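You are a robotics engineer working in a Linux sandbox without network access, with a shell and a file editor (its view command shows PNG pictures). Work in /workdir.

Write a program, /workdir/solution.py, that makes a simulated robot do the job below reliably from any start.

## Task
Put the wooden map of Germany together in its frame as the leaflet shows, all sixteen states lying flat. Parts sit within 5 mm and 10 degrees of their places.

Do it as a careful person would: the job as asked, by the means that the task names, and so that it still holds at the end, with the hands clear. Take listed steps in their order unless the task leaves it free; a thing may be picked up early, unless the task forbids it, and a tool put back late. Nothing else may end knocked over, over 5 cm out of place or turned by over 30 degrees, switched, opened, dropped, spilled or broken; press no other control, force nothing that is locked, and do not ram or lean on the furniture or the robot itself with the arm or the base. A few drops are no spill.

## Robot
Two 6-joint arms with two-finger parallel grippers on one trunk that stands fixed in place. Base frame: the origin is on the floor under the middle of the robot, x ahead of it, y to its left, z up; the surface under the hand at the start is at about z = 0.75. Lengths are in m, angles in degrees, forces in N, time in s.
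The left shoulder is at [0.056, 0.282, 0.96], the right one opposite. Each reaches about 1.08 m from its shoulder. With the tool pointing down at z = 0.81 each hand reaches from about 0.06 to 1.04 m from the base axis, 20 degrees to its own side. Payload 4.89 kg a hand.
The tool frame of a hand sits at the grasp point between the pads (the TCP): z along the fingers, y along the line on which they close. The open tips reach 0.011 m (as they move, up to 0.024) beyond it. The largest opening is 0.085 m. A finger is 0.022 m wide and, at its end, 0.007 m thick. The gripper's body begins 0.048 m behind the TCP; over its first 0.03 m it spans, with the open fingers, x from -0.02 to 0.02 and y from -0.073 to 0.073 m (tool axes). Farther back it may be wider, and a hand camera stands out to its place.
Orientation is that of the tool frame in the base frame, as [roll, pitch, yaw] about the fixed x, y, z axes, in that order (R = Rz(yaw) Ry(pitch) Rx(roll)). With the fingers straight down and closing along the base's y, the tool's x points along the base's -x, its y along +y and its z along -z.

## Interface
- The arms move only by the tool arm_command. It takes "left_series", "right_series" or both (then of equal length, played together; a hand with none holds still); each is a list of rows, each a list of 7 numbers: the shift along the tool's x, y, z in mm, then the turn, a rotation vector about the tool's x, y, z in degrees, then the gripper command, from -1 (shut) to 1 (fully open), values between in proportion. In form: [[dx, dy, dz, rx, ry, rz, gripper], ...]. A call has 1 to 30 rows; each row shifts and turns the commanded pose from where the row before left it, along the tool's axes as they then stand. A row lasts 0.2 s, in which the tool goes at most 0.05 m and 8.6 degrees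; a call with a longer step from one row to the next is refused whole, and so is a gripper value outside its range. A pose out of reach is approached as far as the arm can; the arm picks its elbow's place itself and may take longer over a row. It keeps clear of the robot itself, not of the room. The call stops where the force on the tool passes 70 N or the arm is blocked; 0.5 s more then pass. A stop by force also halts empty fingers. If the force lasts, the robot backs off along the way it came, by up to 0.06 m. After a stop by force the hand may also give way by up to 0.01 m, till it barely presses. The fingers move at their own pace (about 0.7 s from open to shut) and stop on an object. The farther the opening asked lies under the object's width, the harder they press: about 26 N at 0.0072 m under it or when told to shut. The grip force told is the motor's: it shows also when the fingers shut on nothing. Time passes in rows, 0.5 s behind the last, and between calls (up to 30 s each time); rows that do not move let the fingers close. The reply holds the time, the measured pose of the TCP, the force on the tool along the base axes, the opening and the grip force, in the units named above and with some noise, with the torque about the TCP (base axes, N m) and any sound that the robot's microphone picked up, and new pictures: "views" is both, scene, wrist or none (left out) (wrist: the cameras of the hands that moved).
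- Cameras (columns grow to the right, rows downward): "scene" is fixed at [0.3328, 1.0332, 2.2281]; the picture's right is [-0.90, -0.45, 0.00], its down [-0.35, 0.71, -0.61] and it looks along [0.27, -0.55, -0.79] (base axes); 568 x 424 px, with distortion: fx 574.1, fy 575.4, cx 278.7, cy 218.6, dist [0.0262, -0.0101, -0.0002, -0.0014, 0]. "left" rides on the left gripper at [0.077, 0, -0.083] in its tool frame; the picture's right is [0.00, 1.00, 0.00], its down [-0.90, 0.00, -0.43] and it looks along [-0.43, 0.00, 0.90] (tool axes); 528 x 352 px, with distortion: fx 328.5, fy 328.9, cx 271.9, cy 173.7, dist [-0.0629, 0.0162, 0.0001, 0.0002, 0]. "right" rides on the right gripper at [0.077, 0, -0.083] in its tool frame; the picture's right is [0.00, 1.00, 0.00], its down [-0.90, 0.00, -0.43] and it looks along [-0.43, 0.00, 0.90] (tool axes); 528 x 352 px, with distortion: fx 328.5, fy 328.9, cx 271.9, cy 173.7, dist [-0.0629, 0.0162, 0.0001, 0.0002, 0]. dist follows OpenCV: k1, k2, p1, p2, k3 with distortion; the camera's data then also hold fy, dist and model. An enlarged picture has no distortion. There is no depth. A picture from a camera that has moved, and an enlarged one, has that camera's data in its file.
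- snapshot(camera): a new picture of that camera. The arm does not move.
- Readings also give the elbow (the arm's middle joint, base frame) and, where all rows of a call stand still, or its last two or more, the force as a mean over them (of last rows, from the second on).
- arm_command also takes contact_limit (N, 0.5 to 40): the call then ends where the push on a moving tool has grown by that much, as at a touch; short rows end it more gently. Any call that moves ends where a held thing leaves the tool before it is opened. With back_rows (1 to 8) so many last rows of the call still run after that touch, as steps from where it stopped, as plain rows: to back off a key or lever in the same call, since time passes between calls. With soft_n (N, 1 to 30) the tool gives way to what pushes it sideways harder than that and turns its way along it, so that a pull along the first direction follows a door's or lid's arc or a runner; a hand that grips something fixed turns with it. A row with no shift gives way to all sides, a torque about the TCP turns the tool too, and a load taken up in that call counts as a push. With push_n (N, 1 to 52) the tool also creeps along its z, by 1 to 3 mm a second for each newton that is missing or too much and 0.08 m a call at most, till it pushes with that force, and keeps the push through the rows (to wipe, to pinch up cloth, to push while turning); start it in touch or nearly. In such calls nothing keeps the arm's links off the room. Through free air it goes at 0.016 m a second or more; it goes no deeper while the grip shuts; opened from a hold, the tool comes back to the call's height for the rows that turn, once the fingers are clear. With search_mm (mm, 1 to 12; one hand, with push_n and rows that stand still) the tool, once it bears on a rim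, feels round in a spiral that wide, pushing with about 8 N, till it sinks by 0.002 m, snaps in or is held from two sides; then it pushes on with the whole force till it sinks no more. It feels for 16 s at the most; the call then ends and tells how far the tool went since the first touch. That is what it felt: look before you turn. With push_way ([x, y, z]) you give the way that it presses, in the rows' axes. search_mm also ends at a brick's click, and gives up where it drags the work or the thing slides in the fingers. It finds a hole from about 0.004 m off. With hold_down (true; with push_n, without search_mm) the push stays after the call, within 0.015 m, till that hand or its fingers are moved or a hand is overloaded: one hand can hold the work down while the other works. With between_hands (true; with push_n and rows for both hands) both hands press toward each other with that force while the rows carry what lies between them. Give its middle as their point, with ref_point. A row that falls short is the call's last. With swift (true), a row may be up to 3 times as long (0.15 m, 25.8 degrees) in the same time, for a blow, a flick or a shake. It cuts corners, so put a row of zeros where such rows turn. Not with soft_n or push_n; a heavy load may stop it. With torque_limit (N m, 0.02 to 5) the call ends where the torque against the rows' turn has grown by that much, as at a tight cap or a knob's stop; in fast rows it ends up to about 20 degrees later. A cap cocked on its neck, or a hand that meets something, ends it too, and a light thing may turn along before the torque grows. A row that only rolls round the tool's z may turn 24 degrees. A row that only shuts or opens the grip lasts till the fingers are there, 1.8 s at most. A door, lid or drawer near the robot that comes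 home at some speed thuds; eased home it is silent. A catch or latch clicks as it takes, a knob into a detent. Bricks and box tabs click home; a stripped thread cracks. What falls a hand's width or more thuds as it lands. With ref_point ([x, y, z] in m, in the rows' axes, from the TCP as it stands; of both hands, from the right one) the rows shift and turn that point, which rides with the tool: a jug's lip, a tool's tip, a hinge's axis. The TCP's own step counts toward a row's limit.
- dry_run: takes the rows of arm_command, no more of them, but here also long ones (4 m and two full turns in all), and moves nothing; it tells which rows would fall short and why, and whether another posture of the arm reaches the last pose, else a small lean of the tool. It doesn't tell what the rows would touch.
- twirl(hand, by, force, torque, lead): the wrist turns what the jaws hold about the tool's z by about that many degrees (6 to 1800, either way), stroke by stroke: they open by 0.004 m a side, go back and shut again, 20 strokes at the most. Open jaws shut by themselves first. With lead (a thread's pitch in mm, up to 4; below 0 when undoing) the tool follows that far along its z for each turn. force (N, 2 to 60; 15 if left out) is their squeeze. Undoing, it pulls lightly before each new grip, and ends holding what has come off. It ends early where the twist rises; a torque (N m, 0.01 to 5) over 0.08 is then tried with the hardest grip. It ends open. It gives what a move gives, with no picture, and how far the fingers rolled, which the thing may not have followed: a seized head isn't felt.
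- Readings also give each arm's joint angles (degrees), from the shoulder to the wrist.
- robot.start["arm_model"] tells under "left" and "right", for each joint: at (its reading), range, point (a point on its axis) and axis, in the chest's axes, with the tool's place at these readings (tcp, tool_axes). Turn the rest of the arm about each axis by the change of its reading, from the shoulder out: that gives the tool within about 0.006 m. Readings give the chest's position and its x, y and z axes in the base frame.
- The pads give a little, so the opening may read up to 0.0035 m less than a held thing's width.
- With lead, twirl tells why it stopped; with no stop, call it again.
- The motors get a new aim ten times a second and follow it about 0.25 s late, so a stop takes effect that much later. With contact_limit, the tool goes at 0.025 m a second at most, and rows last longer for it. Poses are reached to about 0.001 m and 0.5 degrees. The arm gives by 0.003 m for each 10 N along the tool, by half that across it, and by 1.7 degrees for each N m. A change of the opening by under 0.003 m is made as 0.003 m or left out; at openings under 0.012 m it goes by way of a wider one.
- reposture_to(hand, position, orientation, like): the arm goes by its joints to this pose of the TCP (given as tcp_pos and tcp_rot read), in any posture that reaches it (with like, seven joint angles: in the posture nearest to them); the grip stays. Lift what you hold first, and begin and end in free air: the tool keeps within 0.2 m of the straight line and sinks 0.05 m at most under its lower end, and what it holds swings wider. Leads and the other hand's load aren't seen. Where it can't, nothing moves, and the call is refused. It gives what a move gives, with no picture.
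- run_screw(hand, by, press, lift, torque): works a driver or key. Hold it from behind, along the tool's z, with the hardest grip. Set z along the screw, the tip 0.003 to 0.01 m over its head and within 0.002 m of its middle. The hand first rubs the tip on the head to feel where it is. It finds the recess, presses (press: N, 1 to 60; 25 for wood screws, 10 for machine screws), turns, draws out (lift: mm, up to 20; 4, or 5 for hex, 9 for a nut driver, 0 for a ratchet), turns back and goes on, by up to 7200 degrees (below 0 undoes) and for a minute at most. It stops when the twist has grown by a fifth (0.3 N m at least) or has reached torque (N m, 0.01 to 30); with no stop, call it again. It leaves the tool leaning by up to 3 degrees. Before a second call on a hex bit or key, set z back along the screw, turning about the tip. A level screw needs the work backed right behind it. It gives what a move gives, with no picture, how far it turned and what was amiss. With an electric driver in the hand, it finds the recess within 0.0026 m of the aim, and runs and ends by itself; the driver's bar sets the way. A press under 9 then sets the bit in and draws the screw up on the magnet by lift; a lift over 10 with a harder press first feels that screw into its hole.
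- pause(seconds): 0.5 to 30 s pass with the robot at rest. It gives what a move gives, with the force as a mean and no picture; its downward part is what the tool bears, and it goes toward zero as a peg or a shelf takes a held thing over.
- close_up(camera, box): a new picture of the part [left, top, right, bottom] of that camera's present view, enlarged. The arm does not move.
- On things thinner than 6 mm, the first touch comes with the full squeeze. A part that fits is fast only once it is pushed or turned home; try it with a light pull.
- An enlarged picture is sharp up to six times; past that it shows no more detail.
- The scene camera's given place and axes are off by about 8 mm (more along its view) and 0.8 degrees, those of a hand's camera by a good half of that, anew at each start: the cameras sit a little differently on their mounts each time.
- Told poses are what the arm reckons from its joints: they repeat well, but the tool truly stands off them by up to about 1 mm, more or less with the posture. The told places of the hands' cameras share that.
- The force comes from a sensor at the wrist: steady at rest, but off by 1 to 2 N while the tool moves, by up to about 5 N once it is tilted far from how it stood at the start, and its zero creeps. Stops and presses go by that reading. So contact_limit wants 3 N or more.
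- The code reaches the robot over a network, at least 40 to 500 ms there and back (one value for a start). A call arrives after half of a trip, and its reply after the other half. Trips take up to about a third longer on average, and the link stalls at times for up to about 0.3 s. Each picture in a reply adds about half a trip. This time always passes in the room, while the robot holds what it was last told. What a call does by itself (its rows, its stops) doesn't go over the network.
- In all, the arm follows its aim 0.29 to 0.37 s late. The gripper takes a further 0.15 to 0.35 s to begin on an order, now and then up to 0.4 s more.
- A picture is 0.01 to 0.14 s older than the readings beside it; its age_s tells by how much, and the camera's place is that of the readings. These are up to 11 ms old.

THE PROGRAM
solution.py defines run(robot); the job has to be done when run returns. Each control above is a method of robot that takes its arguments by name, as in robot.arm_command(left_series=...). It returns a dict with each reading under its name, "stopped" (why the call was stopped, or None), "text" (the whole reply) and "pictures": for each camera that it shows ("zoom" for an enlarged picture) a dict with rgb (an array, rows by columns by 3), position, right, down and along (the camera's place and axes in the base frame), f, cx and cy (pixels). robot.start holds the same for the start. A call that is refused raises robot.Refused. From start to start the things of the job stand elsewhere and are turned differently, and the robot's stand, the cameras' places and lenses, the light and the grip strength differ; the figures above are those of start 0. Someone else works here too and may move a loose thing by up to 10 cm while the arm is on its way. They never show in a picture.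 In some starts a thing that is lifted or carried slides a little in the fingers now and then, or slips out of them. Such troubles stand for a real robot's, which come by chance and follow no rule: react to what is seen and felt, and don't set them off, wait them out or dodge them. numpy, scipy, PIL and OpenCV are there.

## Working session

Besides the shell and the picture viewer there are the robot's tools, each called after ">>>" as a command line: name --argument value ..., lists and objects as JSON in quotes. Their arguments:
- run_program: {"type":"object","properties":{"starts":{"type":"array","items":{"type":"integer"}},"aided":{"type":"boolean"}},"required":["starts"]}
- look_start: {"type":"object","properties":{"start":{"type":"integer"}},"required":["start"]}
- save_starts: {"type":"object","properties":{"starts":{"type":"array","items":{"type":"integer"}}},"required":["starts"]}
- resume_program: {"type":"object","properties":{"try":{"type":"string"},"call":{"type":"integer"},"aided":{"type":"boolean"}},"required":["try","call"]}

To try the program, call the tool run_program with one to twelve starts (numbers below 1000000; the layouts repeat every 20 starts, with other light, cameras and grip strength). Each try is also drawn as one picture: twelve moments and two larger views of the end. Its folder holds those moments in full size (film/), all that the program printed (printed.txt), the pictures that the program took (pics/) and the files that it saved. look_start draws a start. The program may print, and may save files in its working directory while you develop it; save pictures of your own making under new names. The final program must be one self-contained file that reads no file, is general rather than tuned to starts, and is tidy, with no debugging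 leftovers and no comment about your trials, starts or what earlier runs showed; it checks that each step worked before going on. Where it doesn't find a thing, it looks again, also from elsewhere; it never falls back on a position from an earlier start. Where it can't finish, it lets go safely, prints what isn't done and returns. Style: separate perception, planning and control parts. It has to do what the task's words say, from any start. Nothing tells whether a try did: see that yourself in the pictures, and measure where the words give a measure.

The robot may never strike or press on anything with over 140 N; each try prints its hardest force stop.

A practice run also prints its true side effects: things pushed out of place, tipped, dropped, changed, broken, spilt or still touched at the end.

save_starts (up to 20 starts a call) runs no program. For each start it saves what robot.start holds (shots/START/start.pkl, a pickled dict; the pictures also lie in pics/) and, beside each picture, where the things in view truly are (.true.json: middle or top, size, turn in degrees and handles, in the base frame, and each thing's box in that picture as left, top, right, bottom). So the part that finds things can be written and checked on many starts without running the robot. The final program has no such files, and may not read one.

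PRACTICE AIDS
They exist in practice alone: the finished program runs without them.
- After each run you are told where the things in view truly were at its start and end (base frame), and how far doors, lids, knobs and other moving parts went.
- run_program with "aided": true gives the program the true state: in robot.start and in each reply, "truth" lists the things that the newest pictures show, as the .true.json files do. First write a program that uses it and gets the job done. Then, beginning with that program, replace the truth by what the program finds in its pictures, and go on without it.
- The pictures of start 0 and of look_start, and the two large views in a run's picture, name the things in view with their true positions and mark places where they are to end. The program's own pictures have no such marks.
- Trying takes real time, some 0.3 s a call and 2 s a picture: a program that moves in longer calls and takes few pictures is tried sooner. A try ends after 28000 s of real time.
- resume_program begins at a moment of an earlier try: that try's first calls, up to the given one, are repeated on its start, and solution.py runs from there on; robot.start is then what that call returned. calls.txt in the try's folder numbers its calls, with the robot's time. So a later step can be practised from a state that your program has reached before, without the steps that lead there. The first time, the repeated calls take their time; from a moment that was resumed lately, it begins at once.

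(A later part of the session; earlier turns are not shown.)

View /workdir/v/a.png

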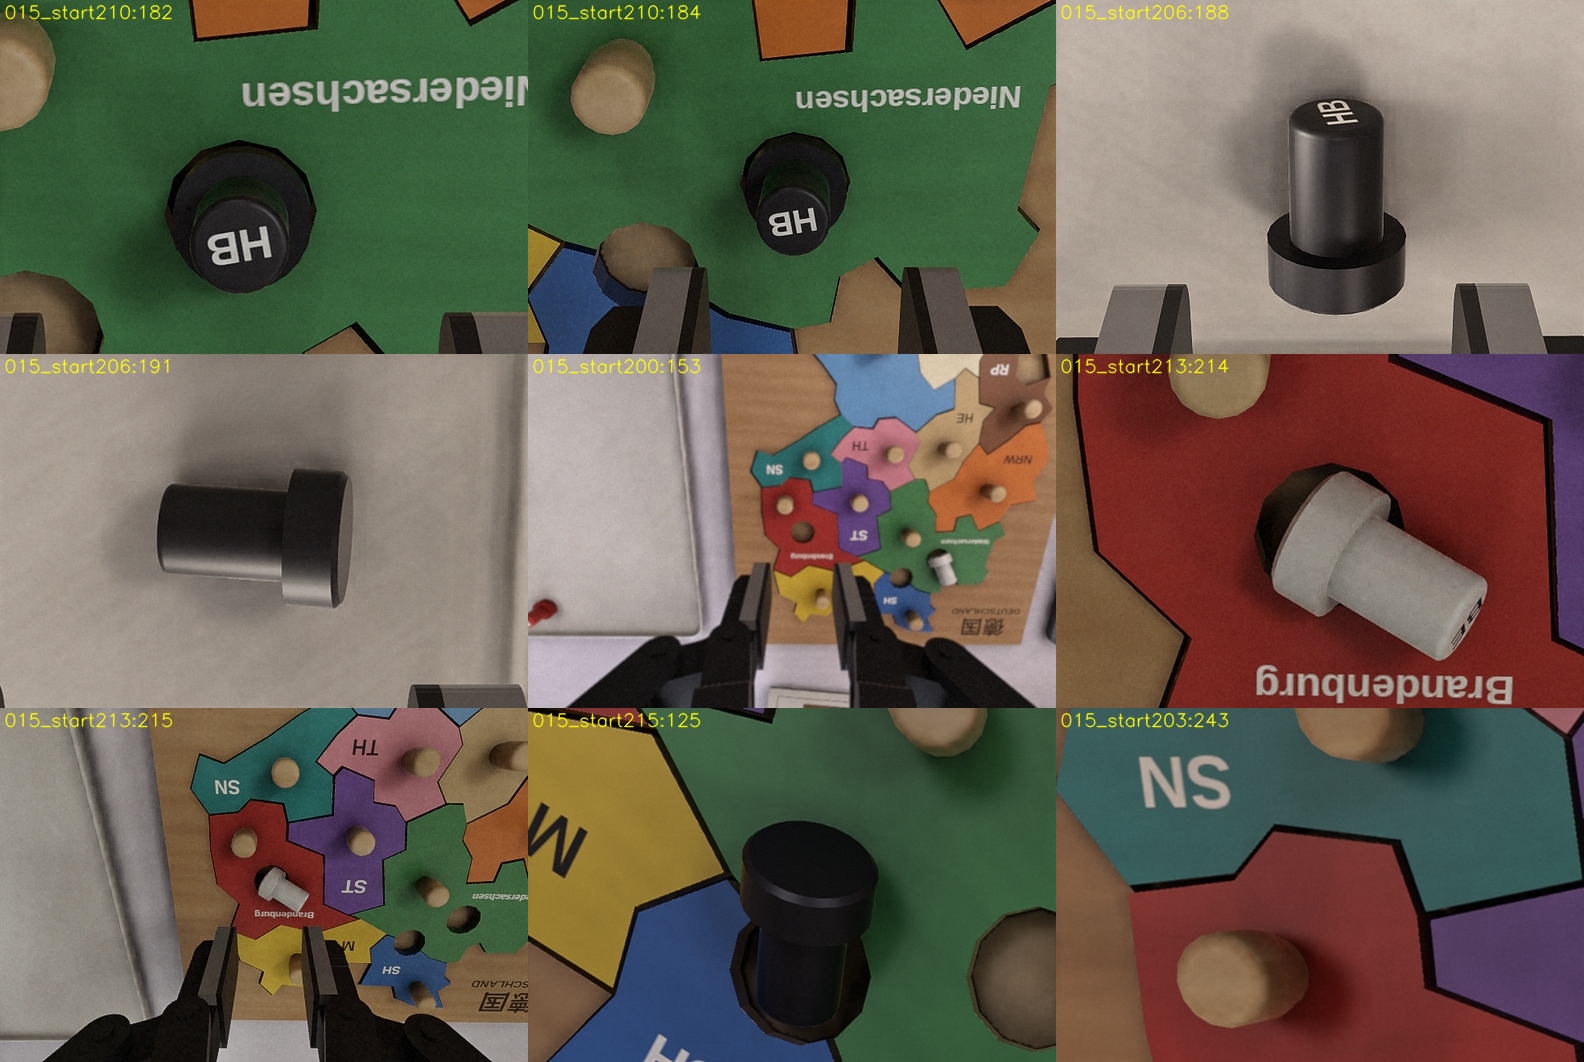

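```bash
cd /workdir && wc -l parts/*.py && cat parts/1_model.py | cut -c1-200 | grep -v '^\s*"[A-Za-z0-9+/=]\{60,\}' | head -330
```

```text
  385 parts/1_model.py
  633 parts/2_perception.py
  276 parts/3_planning.py
  135 parts/4_control.py
  464 parts/5_job.py
 1893 total
"""Puts the wooden map of Germany together in its frame, in the order of the leaflet.

The hand cameras are calibrated on the frame's engraved borders. Each part is found by its outline and
colour, taken by its knob, measured in the fingers against the frame and its neighbours, lowered in
small steps with an eye on the force, and checked once it is let go.

Sections: geometry, the puzzle, perception, planning, control, the job.
Lengths are in mm and poses are 4 x 4 matrices in the robot's base frame, unless said otherwise.
"""
from collections import Counter
from contextlib import contextmanager, suppress
from copy import copy
from dataclasses import dataclass
from itertools import cycle, product

import cv2
import numpy as np
from scipy import ndimage
from scipy.optimize import least_squares, minimize
from scipy.spatial.transform import Rotation

# ======================================================================================================
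# Geometry
# ======================================================================================================

inv = np.linalg.inv
norm = np.linalg.norm


def pose_of(position=(0, 0, 0), turn=(0, 0, 0)):
    """A pose from a position and a rotation vector in degrees."""
    pose = np.eye(4)
    pose[:3, :3] = Rotation.from_rotvec(np.array(turn, float), degrees=True).as_matrix()
    pose[:3, 3] = position
    return pose


def flat_pose(x=0.0, y=0.0, z=0.0, yaw=0.0):
    return pose_of((x, y, z), (0, 0, yaw))


def step_of(pose):
    """The six numbers of a pose: its position and its rotation vector in degrees."""
    return np.r_[pose[:3, 3], Rotation.from_matrix(pose[:3, :3]).as_rotvec(degrees=True)]


def stepped(pose, step):
    """The pose after a step along and about its own axes."""
    return pose @ pose_of(step[:3], step[3:])


def shifted(pose, shift):
    return pose_of(shift) @ pose


def raised(pose, height):
    return shifted(pose, (0, 0, height))


def transform(pose, points):
    return np.asarray(points, float) @ pose[:3, :3].T + pose[:3, 3]


def yaw_of(pose):
    return np.degrees(np.arctan2(pose[1, 0], pose[0, 0]))


def lean_of(pose):
    """The angle between the pose's z axis and the z axis that it is told in."""
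    return np.degrees(np.arccos(np.clip(pose[2, 2], -1, 1)))


def wrap(angle):
    return (angle + 180) % 360 - 180


def at_height(points, z):
    return np.c_[points, np.full(len(points), z, float)]


def circle(radius, count, centre=(0, 0)):
    """A regular polygon, clockwise."""
    angles = -2 * np.pi * np.arange(count) / count
    return np.asarray(centre) + radius * np.c_[np.cos(angles), np.sin(angles)]


def grown(polygon, distance):
    """A clockwise polygon with all its sides moved outward."""
    sides = np.roll(polygon, -1, axis=0) - polygon
    normals = np.c_[-sides[:, 1], sides[:, 0]] / norm(sides, axis=1)[:, None]
    before = np.roll(normals, 1, axis=0)
    return polygon + distance * (normals + before) / (1 + (normals * before).sum(axis=1))[:, None]


def sides_of(polygon):
    return list(zip(polygon, np.roll(polygon, -1, axis=0)))


def hull_of(points):
    """The convex hull of points in the plane, clockwise."""
    return points[cv2.convexHull(np.float32(points), clockwise=True, returnPoints=False)[:, 0]]


def dotted(segments, spacing, margin=1.0):
    """Points along line segments, off their ends, and the normals to their left."""
    points, normals = [], []
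    for start, end in segments:
        length = norm(end - start)
        along = (end - start) / length
        free = max(length - 2 * margin, 0)
        count = max(1, round(free / spacing))
        for offset in (length - free) / 2 + free * (np.arange(count) + 0.5) / count:
            points.append(start + offset * along)
            normals.append((-along[1], along[0]))
    return np.array(points), np.array(normals)


def depth_in(polygon, points):
    """How far each point lies inside a polygon; negative outside."""
    contour = np.float32(polygon).reshape(-1, 1, 2)
    return np.array([cv2.pointPolygonTest(contour, (float(x), float(y)), True) for x, y in points])


def box_corners(*ranges):
    return np.array(list(product(*ranges)), float)


# ======================================================================================================
# The puzzle
#
# Map coordinates: the origin is the middle of the frame's top face, x east, y north. A part's own
# coordinates have the same axes, with the origin in its underside, beneath the knob.
# ======================================================================================================

TABLE_HEIGHT = 750.0
FRAME_SIZE = (260.0, 330.0, 13.0)
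RECESS_DEPTH = 5.0
PLATE_THICKNESS = 6.8
PART_HEIGHT = 24.0
KNOB_RADIUS = 6.0
PINCH_HEIGHT = 17.0      # where the pads hold a knob
PEG_RADIUS = 9.0
HOLE_RADIUS = 10.0
HALF_GAP = 0.42
SMALL_RADIUS = 20.0
# What a part may lie on: the table, a tray, the floor of the recess, the frame's top, the parts in it.
SURFACES = TABLE_HEIGHT + np.array([0.0, 4.0, 8.0, 13.0, 8.0 + PLATE_THICKNESS])

# Corners of the borders; the first OUTER_CORNERS of them run clockwise round the country.
OUTER_CORNERS = 69
CORNERS = np.array([
    (-46.08, 149.99), (-23.93, 148.07), (-11.51, 142.16), (-7.78, 131.07), (14.57, 130.24), (9.73, 112.49),
    (24.75, 112.47), (30.92, 120.39), (41.07, 122.40), (50.99, 132.98), (65.76, 131.05), (72.00, 140.41),
    (80.60, 130.28), (78.13, 120.02), (93.12, 111.30), (98.08, 88.13), (91.81, 69.90), (103.81, 57.99),
    (106.05, 37.51), (105.54, 18.51), (113.75, 5.85), (108.09, -9.76), (96.63, -6.04), (75.86, -17.64),
    (62.32, -26.64), (45.77, -35.53), (50.76, -45.42), (49.51, -55.25), (60.62, -68.97), (84.07, -92.21),
    (57.80, -117.49), (64.46, -141.32), (43.40, -135.08), (15.97, -146.10), (1.01, -140.97),
    (-6.37, -149.99), (-20.08, -140.19), (-41.32, -133.46), (-51.23, -138.98), (-71.59, -139.40),
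    (-71.13, -118.53), (-64.87, -97.85), (-55.48, -84.09), (-76.15, -78.94), (-84.93, -81.30),
    (-94.81, -77.75), (-101.78, -60.85), (-98.54, -50.48), (-107.97, -40.23), (-101.52, -30.40),
    (-110.54, -13.71), (-113.50, -2.78), (-106.02, 12.71), (-111.67, 27.63), (-92.37, 31.58),
    (-85.39, 45.01), (-93.03, 57.23), (-84.85, 61.23), (-81.12, 85.01), (-85.62, 90.07), (-79.89, 101.87),
    (-61.25, 102.66), (-55.03, 94.78), (-48.27, 98.70), (-46.25, 109.33), (-38.77, 110.58),
    (-40.03, 122.30), (-45.65, 127.53), (-38.29, 134.99), (-26.90, 106.68), (3.48, 89.44), (12.17, 100.80),
    (20.83, 78.78), (45.78, 89.13), (68.13, 83.81), (83.18, 94.81), (28.45, 76.15), (43.18, 69.14),
    (45.80, 39.54), (65.86, 31.49), (65.83, 22.15), (68.17, 12.50), (84.61, 10.44), (90.28, 16.82),
    (43.20, 17.88), (44.47, -0.83), (40.86, -5.16), (24.56, 0.78), (23.50, 11.13), (12.19, 12.52),
    (5.51, 20.88), (2.84, 35.51), (13.84, 41.48), (8.53, 69.11), (-13.11, 11.17), (-21.47, 11.17),
    (-25.79, 21.21), (-25.78, 29.48), (-33.77, 39.48), (-35.16, 54.53), (-50.00, 53.13), (-50.94, 42.07),
    (-61.86, 39.54), (-69.81, 53.21), (-43.80, 10.49), (-48.82, -1.84), (-58.12, -15.80), (-66.15, -7.18),
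    (-78.30, -16.09), (-91.33, -28.57), (-58.84, -31.58), (-65.83, -40.12), (-53.80, -43.44),
    (-50.80, -60.15), (-49.14, -71.35), (-40.14, -66.46), (-33.82, -60.18), (-36.46, -39.43),
    (-23.91, -35.55), (-10.16, -22.82), (-13.80, -15.81), (-6.50, 0.81), (5.86, -33.47), (18.53, -32.42),
    (22.22, -25.82), (36.50, -26.81), (44.33, -18.99), (53.24, -7.15), (-20.25, -52.16), (-8.87, -62.95),
    (-0.16, -94.09), (-11.44, -106.46), (-8.48, -132.18), (-84.84, -55.11), (-76.87, -61.08),
    (-11.48, 95.47), (-40.14, 78.14), (73.15, 55.16),
])

# The border of each state as runs of corners, the place of its knob, and the colour of its paint.
STATES = {
    "Schleswig-Holstein": ("0-5 71-70 135 69 65-68", (-22.8, 130.0), (56, 77, 122)),
    "Mecklenburg": ("5-15 75-72 70-71", (57.0, 109.7), (155, 126, 50)),
    "Brandenburg": ("15-19 83-76 72-75", (86.2, 29.7), (138, 52, 49)),
    "Saxony": ("19-25 125-127 85-84 80-83", (68.2, -3.3), (39, 86, 86)),
    "Bavaria": ("25-36 132-128 116-119 122-125", (23.5, -78.7), (90, 122, 155)),
    "Baden-Wuerttemberg": ("36-42 114-113 115-116 128-132", (-33.9, -91.1), (170, 157, 134)),
    "Rhineland-Palatinate": ("42-43 134-133 46-49 109-106 110-114", (-82.5, -38.1), (102, 70, 54)),
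    "Saarland": ("43-46 133-134", (-87.4, -68.1), (86, 83, 84)),
    "North Rhine-Westphalia": ("49-55 103-96 104-109", (-69.9, 19.6), (152, 86, 48)),
    "Lower Saxony": ("55-65 69 135 70 72 76 93-90 94-103", (-12.0, 55.5), (49, 83, 51)),
    "Saxony-Anhalt": ("76-80 84-93", (30.9, 27.7), (89, 66, 108)),
    "Thuringia": ("90-85 127-122 119-121 94", (8.6, -8.7), (146, 95, 105)),
    "Hesse": ("96-94 121-115 113-110 106-104", (-32.8, -11.5), (160, 136, 104)),
}
# The city states are round pegs: the corner at the middle of each one's hole, and its colour.
CITIES = {
    "Berlin": (137, (165, 163, 163)),
    "Bremen": (136, (36, 33, 32)),
    "Hamburg": (135, (100, 38, 35)),
}
FRAME_COLOUR = (150, 110, 75)
KNOB_COLOUR = (155, 128, 98)

# The leaflet's steps after the frame: the north, the south, the cities.
LEAFLET_STEPS = (
    ("North Rhine-Westphalia", "Saxony-Anhalt", "Brandenburg", "Lower Saxony", "Mecklenburg",
     "Schleswig-Holstein"),
    ("Bavaria", "Baden-Wuerttemberg", "Saarland", "Rhineland-Palatinate", "Hesse", "Thuringia", "Saxony"),
    ("Berlin", "Bremen", "Hamburg"),
)

LINE, BRINK, FOOT, KNOB = range(4)  # an engraved line; a wall's upper edge; its lower edge; a knob's top


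@dataclass
class Shape:
    """What a camera can see of a rigid thing, in the thing's own coordinates."""
    name: str
    outline: np.ndarray   # of its top face, clockwise
    holes: list
    top: float            # height of the top face
    colour: np.ndarray
    points: np.ndarray    # dots on its edges
    outward: np.ndarray   # for each dot, the way off the face
    kind: np.ndarray
    wall: np.ndarray      # for each dot, the way to the other edge of its wall, along z
    swatches: tuple = ()      # groups of points on it, each with the colour that it has there
    home: np.ndarray = None   # a part's place in map coordinates
    is_peg: bool = False

    @property
    def is_part(self):
        """Whether it is a plate with a knob on top."""
        return self.home is not None

    @property
    def radius(self):
        return norm(self.outline, axis=1).max()

    @property
    def is_small(self):
        return self.radius < SMALL_RADIUS


def lowest_of(shape, pose):
    return transform(pose, at_height(shape.outline, 0))[:, 2].min()


def edge_arrays(groups):
    """Joins groups (points, normals, z, kind, wall) into the last four arrays of a Shape."""
    return (np.vstack([at_height(points, z) for points, _, z, _, _ in groups]),
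            np.vstack([at_height(normals, 0) for _, normals, _, _, _ in groups]),
            np.concatenate([np.full(len(points), kind) for points, _, _, kind, _ in groups]),
            np.concatenate([np.full(len(points), wall, float) for points, _, _, _, wall in groups]))


def border_of(state):
    corners = []
    for span in STATES[state][0].split():
        first, _, last = span.partition("-")
        first, last = int(first), int(last or first)
        corners += range(first, last + 1) if last >= first else range(first, last - 1, -1)
    return corners


def city_holes():
    return [circle(HOLE_RADIUS, 12, CORNERS[corner]) for corner, _ in CITIES.values()]


def round_edge(radius, count):
    return circle(radius, count), circle(1.0, count)


def state_shape(name, with_knob=False, with_foot=False):
    """A state's plate: the upper edge of its wall, and if asked for, the top of its knob or the lower edge."""
    _, knob, colour = STATES[name]
    outline = grown(CORNERS[border_of(name)], -HALF_GAP) - knob
    holes = [hole - knob for hole in city_holes() if depth_in(outline, hole - knob).max() > 0]
    is_small = norm(outline, axis=1).max() < SMALL_RADIUS
    spacing = 0.7 if is_small else 1.3
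    points, normals = dotted(sides_of(outline), spacing)
    for hole in holes:
        kept = depth_in(hole, points) < -1
        hole_points, hole_normals = dotted(sides_of(hole[::-1]), spacing)
        cut = depth_in(outline, hole_points) > 1
        points = np.vstack([points[kept], hole_points[cut]])
        normals = np.vstack([normals[kept], hole_normals[cut]])
    groups = [(points, normals, PLATE_THICKNESS, BRINK, -PLATE_THICKNESS)]
    if with_foot:
        groups.append((points, normals, 0.2, FOOT, PLATE_THICKNESS))
    swatches = [(at_height(points - 2.0 * normals, PLATE_THICKNESS), colour)]
    if is_small:
        swatches.append((at_height(circle(3.0, 12), PART_HEIGHT), KNOB_COLOUR))
    if is_small or with_knob:
        groups.append((*round_edge(KNOB_RADIUS - 0.1, 48), PART_HEIGHT - 1.8, KNOB, -15))
    return Shape(name, outline, holes, PLATE_THICKNESS, np.array(colour, float), *edge_arrays(groups),
                 swatches, home=flat_pose(*knob, -RECESS_DEPTH))


def peg_shape(name):
    corner, colour = CITIES[name]
    edges = edge_arrays([(*round_edge(PEG_RADIUS, 72), PLATE_THICKNESS, BRINK, -PLATE_THICKNESS),
                         (*round_edge(PEG_RADIUS, 72), 0.55, FOOT, PLATE_THICKNESS),
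                         (*round_edge(KNOB_RADIUS - 0.05, 64), PART_HEIGHT - 0.95, KNOB, -15)])
    rings = np.vstack([at_height(circle(4.8, 24), PART_HEIGHT), at_height(circle(7.6, 24), PLATE_THICKNESS)])
    return Shape(name, circle(PEG_RADIUS, 24), [], PLATE_THICKNESS, np.array(colour, float), *edges,
                 [(rings, colour)], home=flat_pose(*CORNERS[corner], -RECESS_DEPTH), is_peg=True)


def cylinder(radius, bottom, top):
    return np.vstack([at_height(circle(radius, 24), z) for z in (bottom, top)])


def toppled_poses(part):
    """The ways in which a small part rests on a side of its plate and the end of its knob, its middle at the origin."""
    poses = []
    for start, end in sides_of(hull_of(part.outline))[:1 if part.is_peg else None]:
        normal = np.array([start[1] - end[1], end[0] - start[0]]) / norm(end - start)
        dip = np.degrees(np.arctan2(start @ normal - KNOB_RADIUS, PART_HEIGHT - PLATE_THICKNESS - 1))
        side_down = flat_pose(z=-PART_HEIGHT / 2, yaw=-np.degrees(np.arctan2(normal[1], normal[0])))
        poses.append(pose_of(turn=(0, 90 + dip, 0)) @ side_down)
    return poses


def is_toppled(pose):
    return lean_of(pose) > 60


def silhouette(part, pose, eye):
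    """A level shape through a small part's middle that looks from a point like the part, and that shape's pose."""
```

```bash
cd /workdir && cat parts/5_job.py
```

```text
# ======================================================================================================
# The job
# ======================================================================================================

HOVER_HEIGHT = 10.0      # of a part's underside over its place, for the last look
PLUGGED_HEIGHT = 5.3     # a peg lower than this sticks in its hole, and would lift its state if pulled
NUDGES = ((0, 0), (0, 0), *circle(0.6, 3))    # of the aim, for one try after another at a part's place
PRESS_FORCES = (12, 24, 38)
TRIES_PER_PART = 10
TRIES_IN_ALL = 70
FRAME_SLACK = (3, 3, 3, 0.6, 0.6, 0.6)
SEATED_SLACK = (0.3, 0.3, 0.05, 0.05, 0.05, 0.3)

# Where the cameras are turned to in search of loose parts, in map coordinates, for the right hand.
SURVEY_SPOTS = ((290, -60), (290, 110), (470, 60), (290, 260), (470, -90), (470, 220), (120, -220))


class FrameLost(Interrupted):
    """The frame is not where it was last seen."""


class Job:
    """Knows where things are, and takes the parts into the frame one by one."""

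    def __init__(self, robot):
        self.left, self.right = self.arms = Arm(robot, "left"), Arm(robot, "right")
        self.frame = None
        self.loose = {}              # the poses of the parts that have been found and are not yet in the frame
        self.seated = {}             # the poses, in map coordinates, of the parts that are
        self.doubtful = set()        # seated parts that a picture did not show as expected
        self.vacated = {}            # where, off the frame, parts have been taken from
        self.tries = Counter()       # for each part, since it was last seated
        self.tried_headings = {name: [] for name in PARTS}
        self.search_headings = cycle((0, 35, -35))

    # ---- Moving about ----

    def park(self, arm):
        outward = np.sign(arm.reach.base[1])
        spot = shifted(downward(0), arm.reach.base + (420, 60 * outward, 0))
        if norm((arm.aim - spot)[:3, 3]) > 20:
            arm.travel(spot, self.frame)

    def use(self, arm):
        self.park(self.right if arm is self.left else self.left)
        arm.set_jaws(APPROACH_OPENING)

    def nearest_arm(self, point):
        return min(self.arms, key=lambda arm: norm(arm.reach.base - point))

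    def turn_to(self, arm, target, distance, heading=0.0, tilt=0.0):
        self.use(arm)
        arm.travel(viewpoint(arm.reach, arm.camera_in_tool, target, distance, heading, tilt), self.frame)

    def look_at(self, arm, target, distance, heading=0.0, tilt=0.0):
        self.turn_to(arm, target, distance, heading, tilt)
        return arm.look()

    # ---- Finding things ----

    def seek_frame(self, arm):
        for x, y in ((690, 0), (690, 150), (690, -150), (540, 0), (820, 0)):
            frame = find_frame(self.look_at(arm, (x, y, TABLE_HEIGHT), 430, tilt=12), self.seated)
            if frame:
                self.frame = frame.pose
                return
        raise Interrupted("the frame is not to be seen")

    def calibrate_camera(self, arm):
        """Looks at the empty frame from several sides, to learn how the camera sits on the hand."""
        sightings = []
        for heading, tilt, distance in ((0, -15, 300), (70, 10, 290), (0, 20, 230), (-70, 10, 290)) * 2:
            view = self.look_at(arm, transform(self.frame, (0, -20, 0)), distance, heading, tilt)
            frame = find_frame(view)
            if frame and sightings and norm((frame.pose - self.frame)[:2, 3]) > 25:
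                sightings = []
            if frame:
                self.frame = frame.pose
                sightings.append((view.told_pose, inv(view.pose) @ frame.pose))
            else:
                self.seek_frame(arm)
            if len(sightings) == 4:
                arm.correction, self.frame = calibrate(sightings, self.frame)
                return
        raise Interrupted("the frame is not seen well enough to calibrate the cameras")

    def over_frame(self, points):
        return (np.abs(transform(inv(self.frame), points)[..., :2]) < np.array(FRAME_SIZE[:2]) / 2).all(axis=-1)

    def knobs(self, but=None):
        poses = {**self.loose, **{name: self.frame @ pose for name, pose in self.seated.items()}}
        tops = [transform(pose, (0, 0, PART_HEIGHT - 3)) for name, pose in poses.items() if name != but]
        return np.reshape(tops, (-1, 3))

    def strays(self):
        """The loose parts that lie on the frame."""
        return {name: Body(PARTS[name], pose, np.ones(6), on_top=True)
                for name, pose in self.loose.items() if self.over_frame(pose[:3, 3])}

    def clearings(self):
        """Shapes and poses of the places beside the frame that parts have left, and that are still free."""
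        knobs = self.knobs()
        return [(PARTS[name], pose) for name, pose in self.vacated.items()
                if (depth_in(PARTS[name].outline, transform(inv(pose), knobs)[:, :2]) < 0).all()]

    def empty_places(self):
        return [state for state in STATES if state not in self.seated]

    def unclaimed(self, places):
        """Which places are free of the knobs of the parts that are known."""
        free = np.ones(len(places), bool)
        for knob in self.knobs():
            free &= norm(places - knob[:2], axis=1) > 1.7 * KNOB_RADIUS
        return free

    def unclaimed_off_frame(self, places):
        return self.unclaimed(places) & ~self.over_frame(at_height(places, TABLE_HEIGHT))

    def is_possible(self, pose):
        """Whether a part can lie there. An empty place in the frame looks like its part, sunk into the floor."""
        return not self.over_frame(pose[:3, 3]) or (inv(self.frame) @ pose)[2, 3] > -RECESS_DEPTH - 3

    @staticmethod
    def examine(arm, name, pose, may_lean=False):
        """A loose part's pose as an enlarged picture shows it, and how credible it is there."""
        view = arm.look(transform(pose, (0, 0, 10)), PARTS[name].radius + 14)
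        return locate_loose(view, name, pose, may_lean)

    def recognise(self, arm, view):
        """Notes which parts lie flat beside the frame in a view; small or doubtful ones get an enlarged look."""
        search = Search(view, TABLE_HEIGHT + 3)
        for name in sorted(set(PARTS) - set(self.loose), key=lambda name: -PARTS[name].radius):
            for pose, belief in find_part(search, PARTS[name], self.unclaimed_off_frame):
                if belief < CERTAIN or PARTS[name].is_small:
                    pose, belief = self.examine(arm, name, pose)
                if belief > CREDIBLE:
                    self.loose[name] = pose
                    break

    def survey(self, arm, spots):
        for spot in spots:
            if len(self.loose) < len(PARTS):
                self.recognise(arm, self.look_at(arm, self.beside_frame(arm, spot), 290))

    def beside_frame(self, arm, spot):
        return transform(self.frame, (-spot[0] if arm is self.left else spot[0], spot[1], -FRAME_SIZE[2]))

    def spot(self, name, target, heading=0.0):
        """Turns a camera to a point, and notes a stray part if it lies in view, be it on top of others."""
        arm = self.nearest_arm(target)
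        view = self.look_at(arm, target, 270, heading, tilt=8)
        best = CREDIBLE
        for guess in find_stray(view, name, self.unclaimed if PARTS[name].is_small else anywhere):
            pose, belief = self.examine(arm, name, guess, may_lean=True)
            if belief > best and self.is_possible(pose):
                self.loose[name], best = pose, belief
            if best > CERTAIN:
                break
        return best > CREDIBLE

    def seek_near(self, name, point):
        """Looks for a part round a point, from more than one side."""
        looks = ((0, 0), 0), ((60, 50), 30), ((-60, -50), -30), ((60, -50), -30), ((-60, 50), 30)
        return any(self.spot(name, np.r_[point[:2] + offset, TABLE_HEIGHT], heading) for offset, heading in looks)

    def seek(self, name):
        """Looks for a part on the frame, then all over the table; each time round from another side."""
        targets = [transform(self.frame, (0, y, 0)) for y in (-70, 70)]
        targets += [self.beside_frame(arm, spot) for spot, arm in product(SURVEY_SPOTS, self.arms)]
        heading = next(self.search_headings)
        return any(self.spot(name, target, heading) for target in targets)

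    def views_of(self, arm, shape, pose):
        """The hand's whole view, and for a small part an enlarged one as well."""
        return [arm.look()] + ([arm.look(transform(pose, (0, 0, 5)), 32)] if shape.is_small else [])

    def register(self, views, *parts):
        """Brings the poses of the frame and of the parts in it up to date; more parts may be in the views."""
        frame = Body(FRAME, self.frame, FRAME_SLACK)
        others = {name: Body(PARTS[name], pose, SEATED_SLACK, parent=frame, sunk=True)
                  for name, pose in self.seated.items()}
        bodies = [frame, *others.values()]
        fit(views, bodies, reaches=(4, 2.5, 1.5, 0.8, 0.5, 0.4), others=[*parts, *self.strays().values()])
        if sum(body.support * body.seen for body in bodies) < 0.5 * sum(body.seen for body in bodies):
            raise FrameLost("the frame is not where it was")
        self.frame = frame.pose
        for name, other in others.items():
            if other.agrees():
                self.seated[name] = other.local
            elif other.seen > 60 and other.support < 0.4:
                self.doubtful.add(name)
        return bodies

    # ---- Checking the work ----

    def check(self, arm, name, sightings):
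        """Notes a part as seated if the hand's camera shows it lying flat in its place.

        The sightings are earlier views of the place, each with the frame's pose in it. The new views join them.
        """
        shape = PARTS[name]
        self.seated.pop(name, None)
        views = self.views_of(arm, shape, self.frame @ shape.home)
        others = self.register(views, Body(shape, self.frame @ shape.home, np.ones(6)))
        others += [stray for stray in self.strays().values() if stray.shape is not shape]
        sightings += [(view, self.frame) for view in views]
        views = [view.moved(self.frame @ inv(frame)) for view, frame in sightings]
        body = locate_placed(views, shape, self.frame @ shape.home, others)
        in_map = inv(self.frame) @ body.pose
        is_there = body.agrees() and shows_colours(views[-1], body) > 0.3
        in_the_way = self.tries[name] < 4 and intrusion(shape, in_map, self.empty_places()) > 1.0
        if is_there and lies_home(shape, in_map) and not in_the_way:
            self.loose.pop(name, None)
            self.seated[name], self.tries[name] = flat_pose(*in_map[:2, 3], -RECESS_DEPTH, yaw_of(in_map)), 0
            return
        if is_there and body.agrees(support=0.7) and self.is_possible(body.pose):
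            self.loose[name] = body.pose
        raise Interrupted("it does not lie well in its place")

    def recheck(self, name):
        """Looks closely at a part's place, from a second side if need be; tells whether the part lies there."""
        sightings = []
        for heading in (0, 70):
            target = transform(self.frame @ PARTS[name].home, (0, 0, PLATE_THICKNESS))
            arm = self.nearest_arm(target)
            self.turn_to(arm, target, 175, heading * -np.sign(arm.reach.base[1]))
            try:
                self.check(arm, name, sightings)
                return True
            except FrameLost:
                self.seek_frame(arm)
            except Interrupted:
                pass
        return False

    def settle_doubts(self):
        for name in [name for name in self.seated if name in self.doubtful]:
            self.recheck(name)
        self.doubtful.clear()

    def inspect(self):
        """Looks the map over, and strikes off the parts that no longer lie in their places."""
        confirmed = set()
        for y in (-70, 70):
            target = transform(self.frame, (0, y, 0))
            arm = self.nearest_arm(target)
            try:
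                bodies = self.register([self.look_at(arm, target, 230, tilt=8)])
            except FrameLost:
                self.seek_frame(arm)
                continue
            confirmed |= {body.shape.name for body in bodies
                          if body.agrees(support=0.8, seen=len(body.shape.points) / 2) and not body.shape.is_small}
        self.doubtful = set(self.seated) - confirmed
        self.settle_doubts()

    # ---- Handling a part ----

    def choose(self, name):
        """The hand and transfer for a part, and whether that goes to its place or only to a stopover."""
        shape, lying, knobs = PARTS[name], self.loose[name], self.knobs(but=name)

        def best_of(plan):
            options = [(arm, transfer) for arm in self.arms if (transfer := plan(arm))]
            return min(options, key=lambda option: option[1].cost, default=None)

        def best_to(places, tilts):
            return best_of(lambda arm: plan_transfer(arm.reach, arm.gripping_view, shape, lying, places, tilts,
                                                     knobs, self.frame, self.tried_headings[name]))

        front = transform(self.frame, (0, -90, 0))
        if is_toppled(lying):
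            spots = [pose for other, pose in self.clearings() if not other.is_small]
            choice = best_of(lambda arm: plan_righting(arm.reach, arm.camera_in_tool, shape, lying, spots,
                                                       knobs, self.frame))
        else:
            yaws = range(0, 360, 30) if shape.is_peg else [0]
            if choice := best_to([self.frame @ shape.home @ flat_pose(yaw=yaw) for yaw in yaws], TILTS):
                return *choice, True
            in_frame = [(PARTS[state], self.frame @ PARTS[state].home) for state in self.empty_places()]
            choice = best_to(stopovers(shape, in_frame + self.clearings(), front), TILTS + STEEP_TILTS)
        if not choice:
            raise Interrupted("no hand can take it")
        return *choice, False

    def take(self, arm, name, grasp):
        """Closes the fingers on a part's knob; tells its pose in the tool frame."""
        self.use(arm)
        arm.travel(raised(self.loose[name] @ grasp, LOOK_HEIGHT), self.frame)
        pose, belief = self.examine(arm, name, self.loose.pop(name))
        if belief < 0.6:
            raise Interrupted("it is not where it was")
        goal = pose @ grasp
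        arm.follow([raised(goal, 20)], stride=12, rest=0)
        if is_toppled(pose):
            arm.sink(30, stride=2)
            arm.rise(2)
        else:
            arm.sink(20, stride=3)
        if (arm.pose - goal)[2, 3] > (10 if is_toppled(pose) else 5):
            raise Interrupted("the fingers met something")
        arm.set_jaws(0)
        if not arm.holds_knob:
            raise Interrupted("the fingers missed the knob")
        in_hand = squared(inv(arm.pose) @ pose)
        return shifted(in_hand, (0, -transform(in_hand, (0, 0, PINCH_HEIGHT))[1], 0))

    def carry(self, arm, shape, in_hand, place):
        height = TABLE_HEIGHT + CARRY_HEIGHT
        arm.rise(height - lowest_of(shape, arm.pose @ in_hand))
        arm.travel(raised(place, height - lowest_of(shape, place)) @ inv(in_hand), self.frame)

    def sight(self, arm, name, in_hand):
        """Measures the held part against the frame; tells its pose in the tool frame and its place."""
        if not arm.holds_knob:
            raise Interrupted("it has slipped out")
        shape = PARTS[name]
        views = self.views_of(arm, shape, arm.pose @ in_hand)
        body = locate_held(views, name, arm.pose, in_hand)
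        if not body.agrees(support=0.55):
            raise Interrupted("it is not seen in the fingers")
        self.register(views, body)
        yaw = yaw_of(inv(self.frame) @ body.pose) if shape.is_peg else 0.0
        return inv(arm.pose) @ body.pose, self.frame @ fitting_place(shape, self.seated, yaw)

    def insert(self, arm, name, in_hand):
        """Lowers the held part into its place. A peg is a tight fit, and is pressed until it is home."""
        def left_to_go():
            return (arm.pose @ in_hand - place)[2, 3]

        is_peg = PARTS[name].is_peg
        in_hand, place = self.sight(arm, name, in_hand)
        heights = max(HOVER_HEIGHT, left_to_go() - 8), HOVER_HEIGHT
        arm.move([raised(place, height) @ inv(in_hand) for height in heights], stride=8, contact_limit=BUMP_FORCE)
        for nudge in NUDGES:
            in_hand, place = self.sight(arm, name, in_hand)
            arm.align(shifted(place, (*nudge, HOVER_HEIGHT)) @ inv(in_hand), in_hand[:3, 3])
            arm.sink(left_to_go() + 3, stride=1.0)
            for force in PRESS_FORCES:
                if is_peg and arm.holds_knob and 0.7 < left_to_go() < PLATE_THICKNESS + 1.5:
                    arm.press(force)
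            if left_to_go() < (PLUGGED_HEIGHT if is_peg else 2.5):
                return
            arm.move([raised(place, HOVER_HEIGHT) @ inv(in_hand)], stride=8)
        raise Interrupted("it does not go in")

    def let_go(self, arm):
        arm.set_jaws(RELEASE_OPENING)
        arm.rise(LOOK_HEIGHT)

    def set_down(self, arm):
        """Leaves whatever the hand holds on what lies beneath it, and takes the hand clear."""
        if arm.holds_knob:
            arm.sink(arm.pose[2, 3] - TABLE_HEIGHT - FINGER_TIP, stride=2)
        if arm.jaws == 0 or arm.pose[2, 3] < TABLE_HEIGHT + FINGER_TIP + CARRY_HEIGHT:
            self.let_go(arm)

    def take_back(self, arm, name, grasp, origin):
        """Carries a held part to a free place beside the frame, if the hand gets there, or else to where it lay."""
        def is_reachable(place):
            cost = grasp_cost(arm.reach, arm.camera_in_tool, place @ grasp, RELEASE_OPENING, knobs, self.frame)
            return cost < np.inf and not is_laid_over(place @ grasp)

        shape, clearings, knobs = PARTS[name], self.clearings(), self.knobs()
        places = [pose for other, pose in clearings if other is shape] + stopovers(shape, clearings, origin[:3, 3])
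        self.carry(arm, shape, inv(grasp), next(filter(is_reachable, places), origin))

    def move_part(self, name):
        """One try at bringing a part to its place, or to a stopover on the way there."""
        shape, origin = PARTS[name], self.loose[name]
        off = inv(self.frame @ shape.home) @ origin
        is_plugged = shape.is_peg and norm(off[:2, 3]) < 3 and off[2, 3] < PLUGGED_HEIGHT
        arm, transfer, direct = self.choose(name)
        self.tried_headings[name].append(heading_of(origin @ transfer.grasp))
        try:
            in_hand = self.take(arm, name, transfer.grasp)
            if lean_of(origin) < 2 and not self.over_frame(origin[:3, 3]):
                self.vacated[name] = origin
            if is_plugged:
                arm.press(PRESS_FORCES[-1])
            else:
                self.carry(arm, shape, in_hand, transfer.place)
                if not direct:
                    self.set_down(arm)
                    self.seek_near(name, transfer.place[:3, 3])
                    return
                self.insert(arm, name, in_hand)
            self.let_go(arm)
            self.check(arm, name, [])
        except Interrupted as trouble:
            print(f"{name}: {trouble}")
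            if arm.holds_knob:
                with suppress(Interrupted):
                    self.take_back(arm, name, transfer.grasp, origin)
            last_seen = transform(arm.pose, (0, 0, FINGER_TIP))
            self.set_down(arm)
            if isinstance(trouble, FrameLost):
                self.seek_frame(arm)
            if name not in self.loose:
                self.seek_near(name, last_seen)

    def put_in(self, name):
        self.tries[name] += 1
        may_be_in = name not in self.loose or norm((self.frame @ PARTS[name].home - self.loose[name])[:2, 3]) < 4
        if may_be_in and self.recheck(name):
            return
        if name not in self.loose and not self.seek(name):
            self.tries[name] += 2
            raise Interrupted("it is not to be seen")
        self.move_part(name)

    def next_part(self):
        """The leaflet's next part, unless one lies in the way on the frame. What keeps failing is put off."""
        def rank(name):
            lacks_host = any(host not in self.seated for host in HOSTS.get(name, ()))
            step = -1 if name in strays else [name in step for step in LEAFLET_STEPS].index(True)
            height = self.loose[name][2, 3] if name in strays else 0
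            return lacks_host, step + self.tries[name] // 4, self.tries[name] // 2, -height

        strays = self.strays()
        left = [name for name in PARTS if name not in self.seated and self.tries[name] < TRIES_PER_PART]
        return min(left, key=rank, default=None)

    def run(self):
        self.seek_frame(self.left)
        for arm in self.arms:
            self.calibrate_camera(arm)
            self.survey(arm, SURVEY_SPOTS[:2])
        for spot, arm in product(SURVEY_SPOTS[2:], (self.right, self.left)):
            self.survey(arm, [spot])
        for _ in range(TRIES_IN_ALL):
            name = self.next_part()
            if name is None:
                break
            with self.attempt(name):
                self.put_in(name)
            with self.attempt("The map"):
                self.settle_doubts()
                if self.next_part() is None:
                    self.inspect()

    @contextmanager
    def attempt(self, subject):
        """Lets the job go on, with empty hands, after a step that could not be finished."""
        try:
            yield
        except Interrupted as trouble:
            print(f"{subject}: {trouble}")
            for arm in self.arms:
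                with suppress(Interrupted):
                    self.set_down(arm)


def run(robot):
    job = Job(robot)
    with job.attempt("Stopped"):
        job.run()
    for arm in job.arms:
        with job.attempt("Parking"):
            job.park(arm)
    missing = [name for name in PARTS if name not in job.seated]
    print(f"Not in the frame: {', '.join(missing)}" if missing else "All sixteen states lie in the frame.")
```

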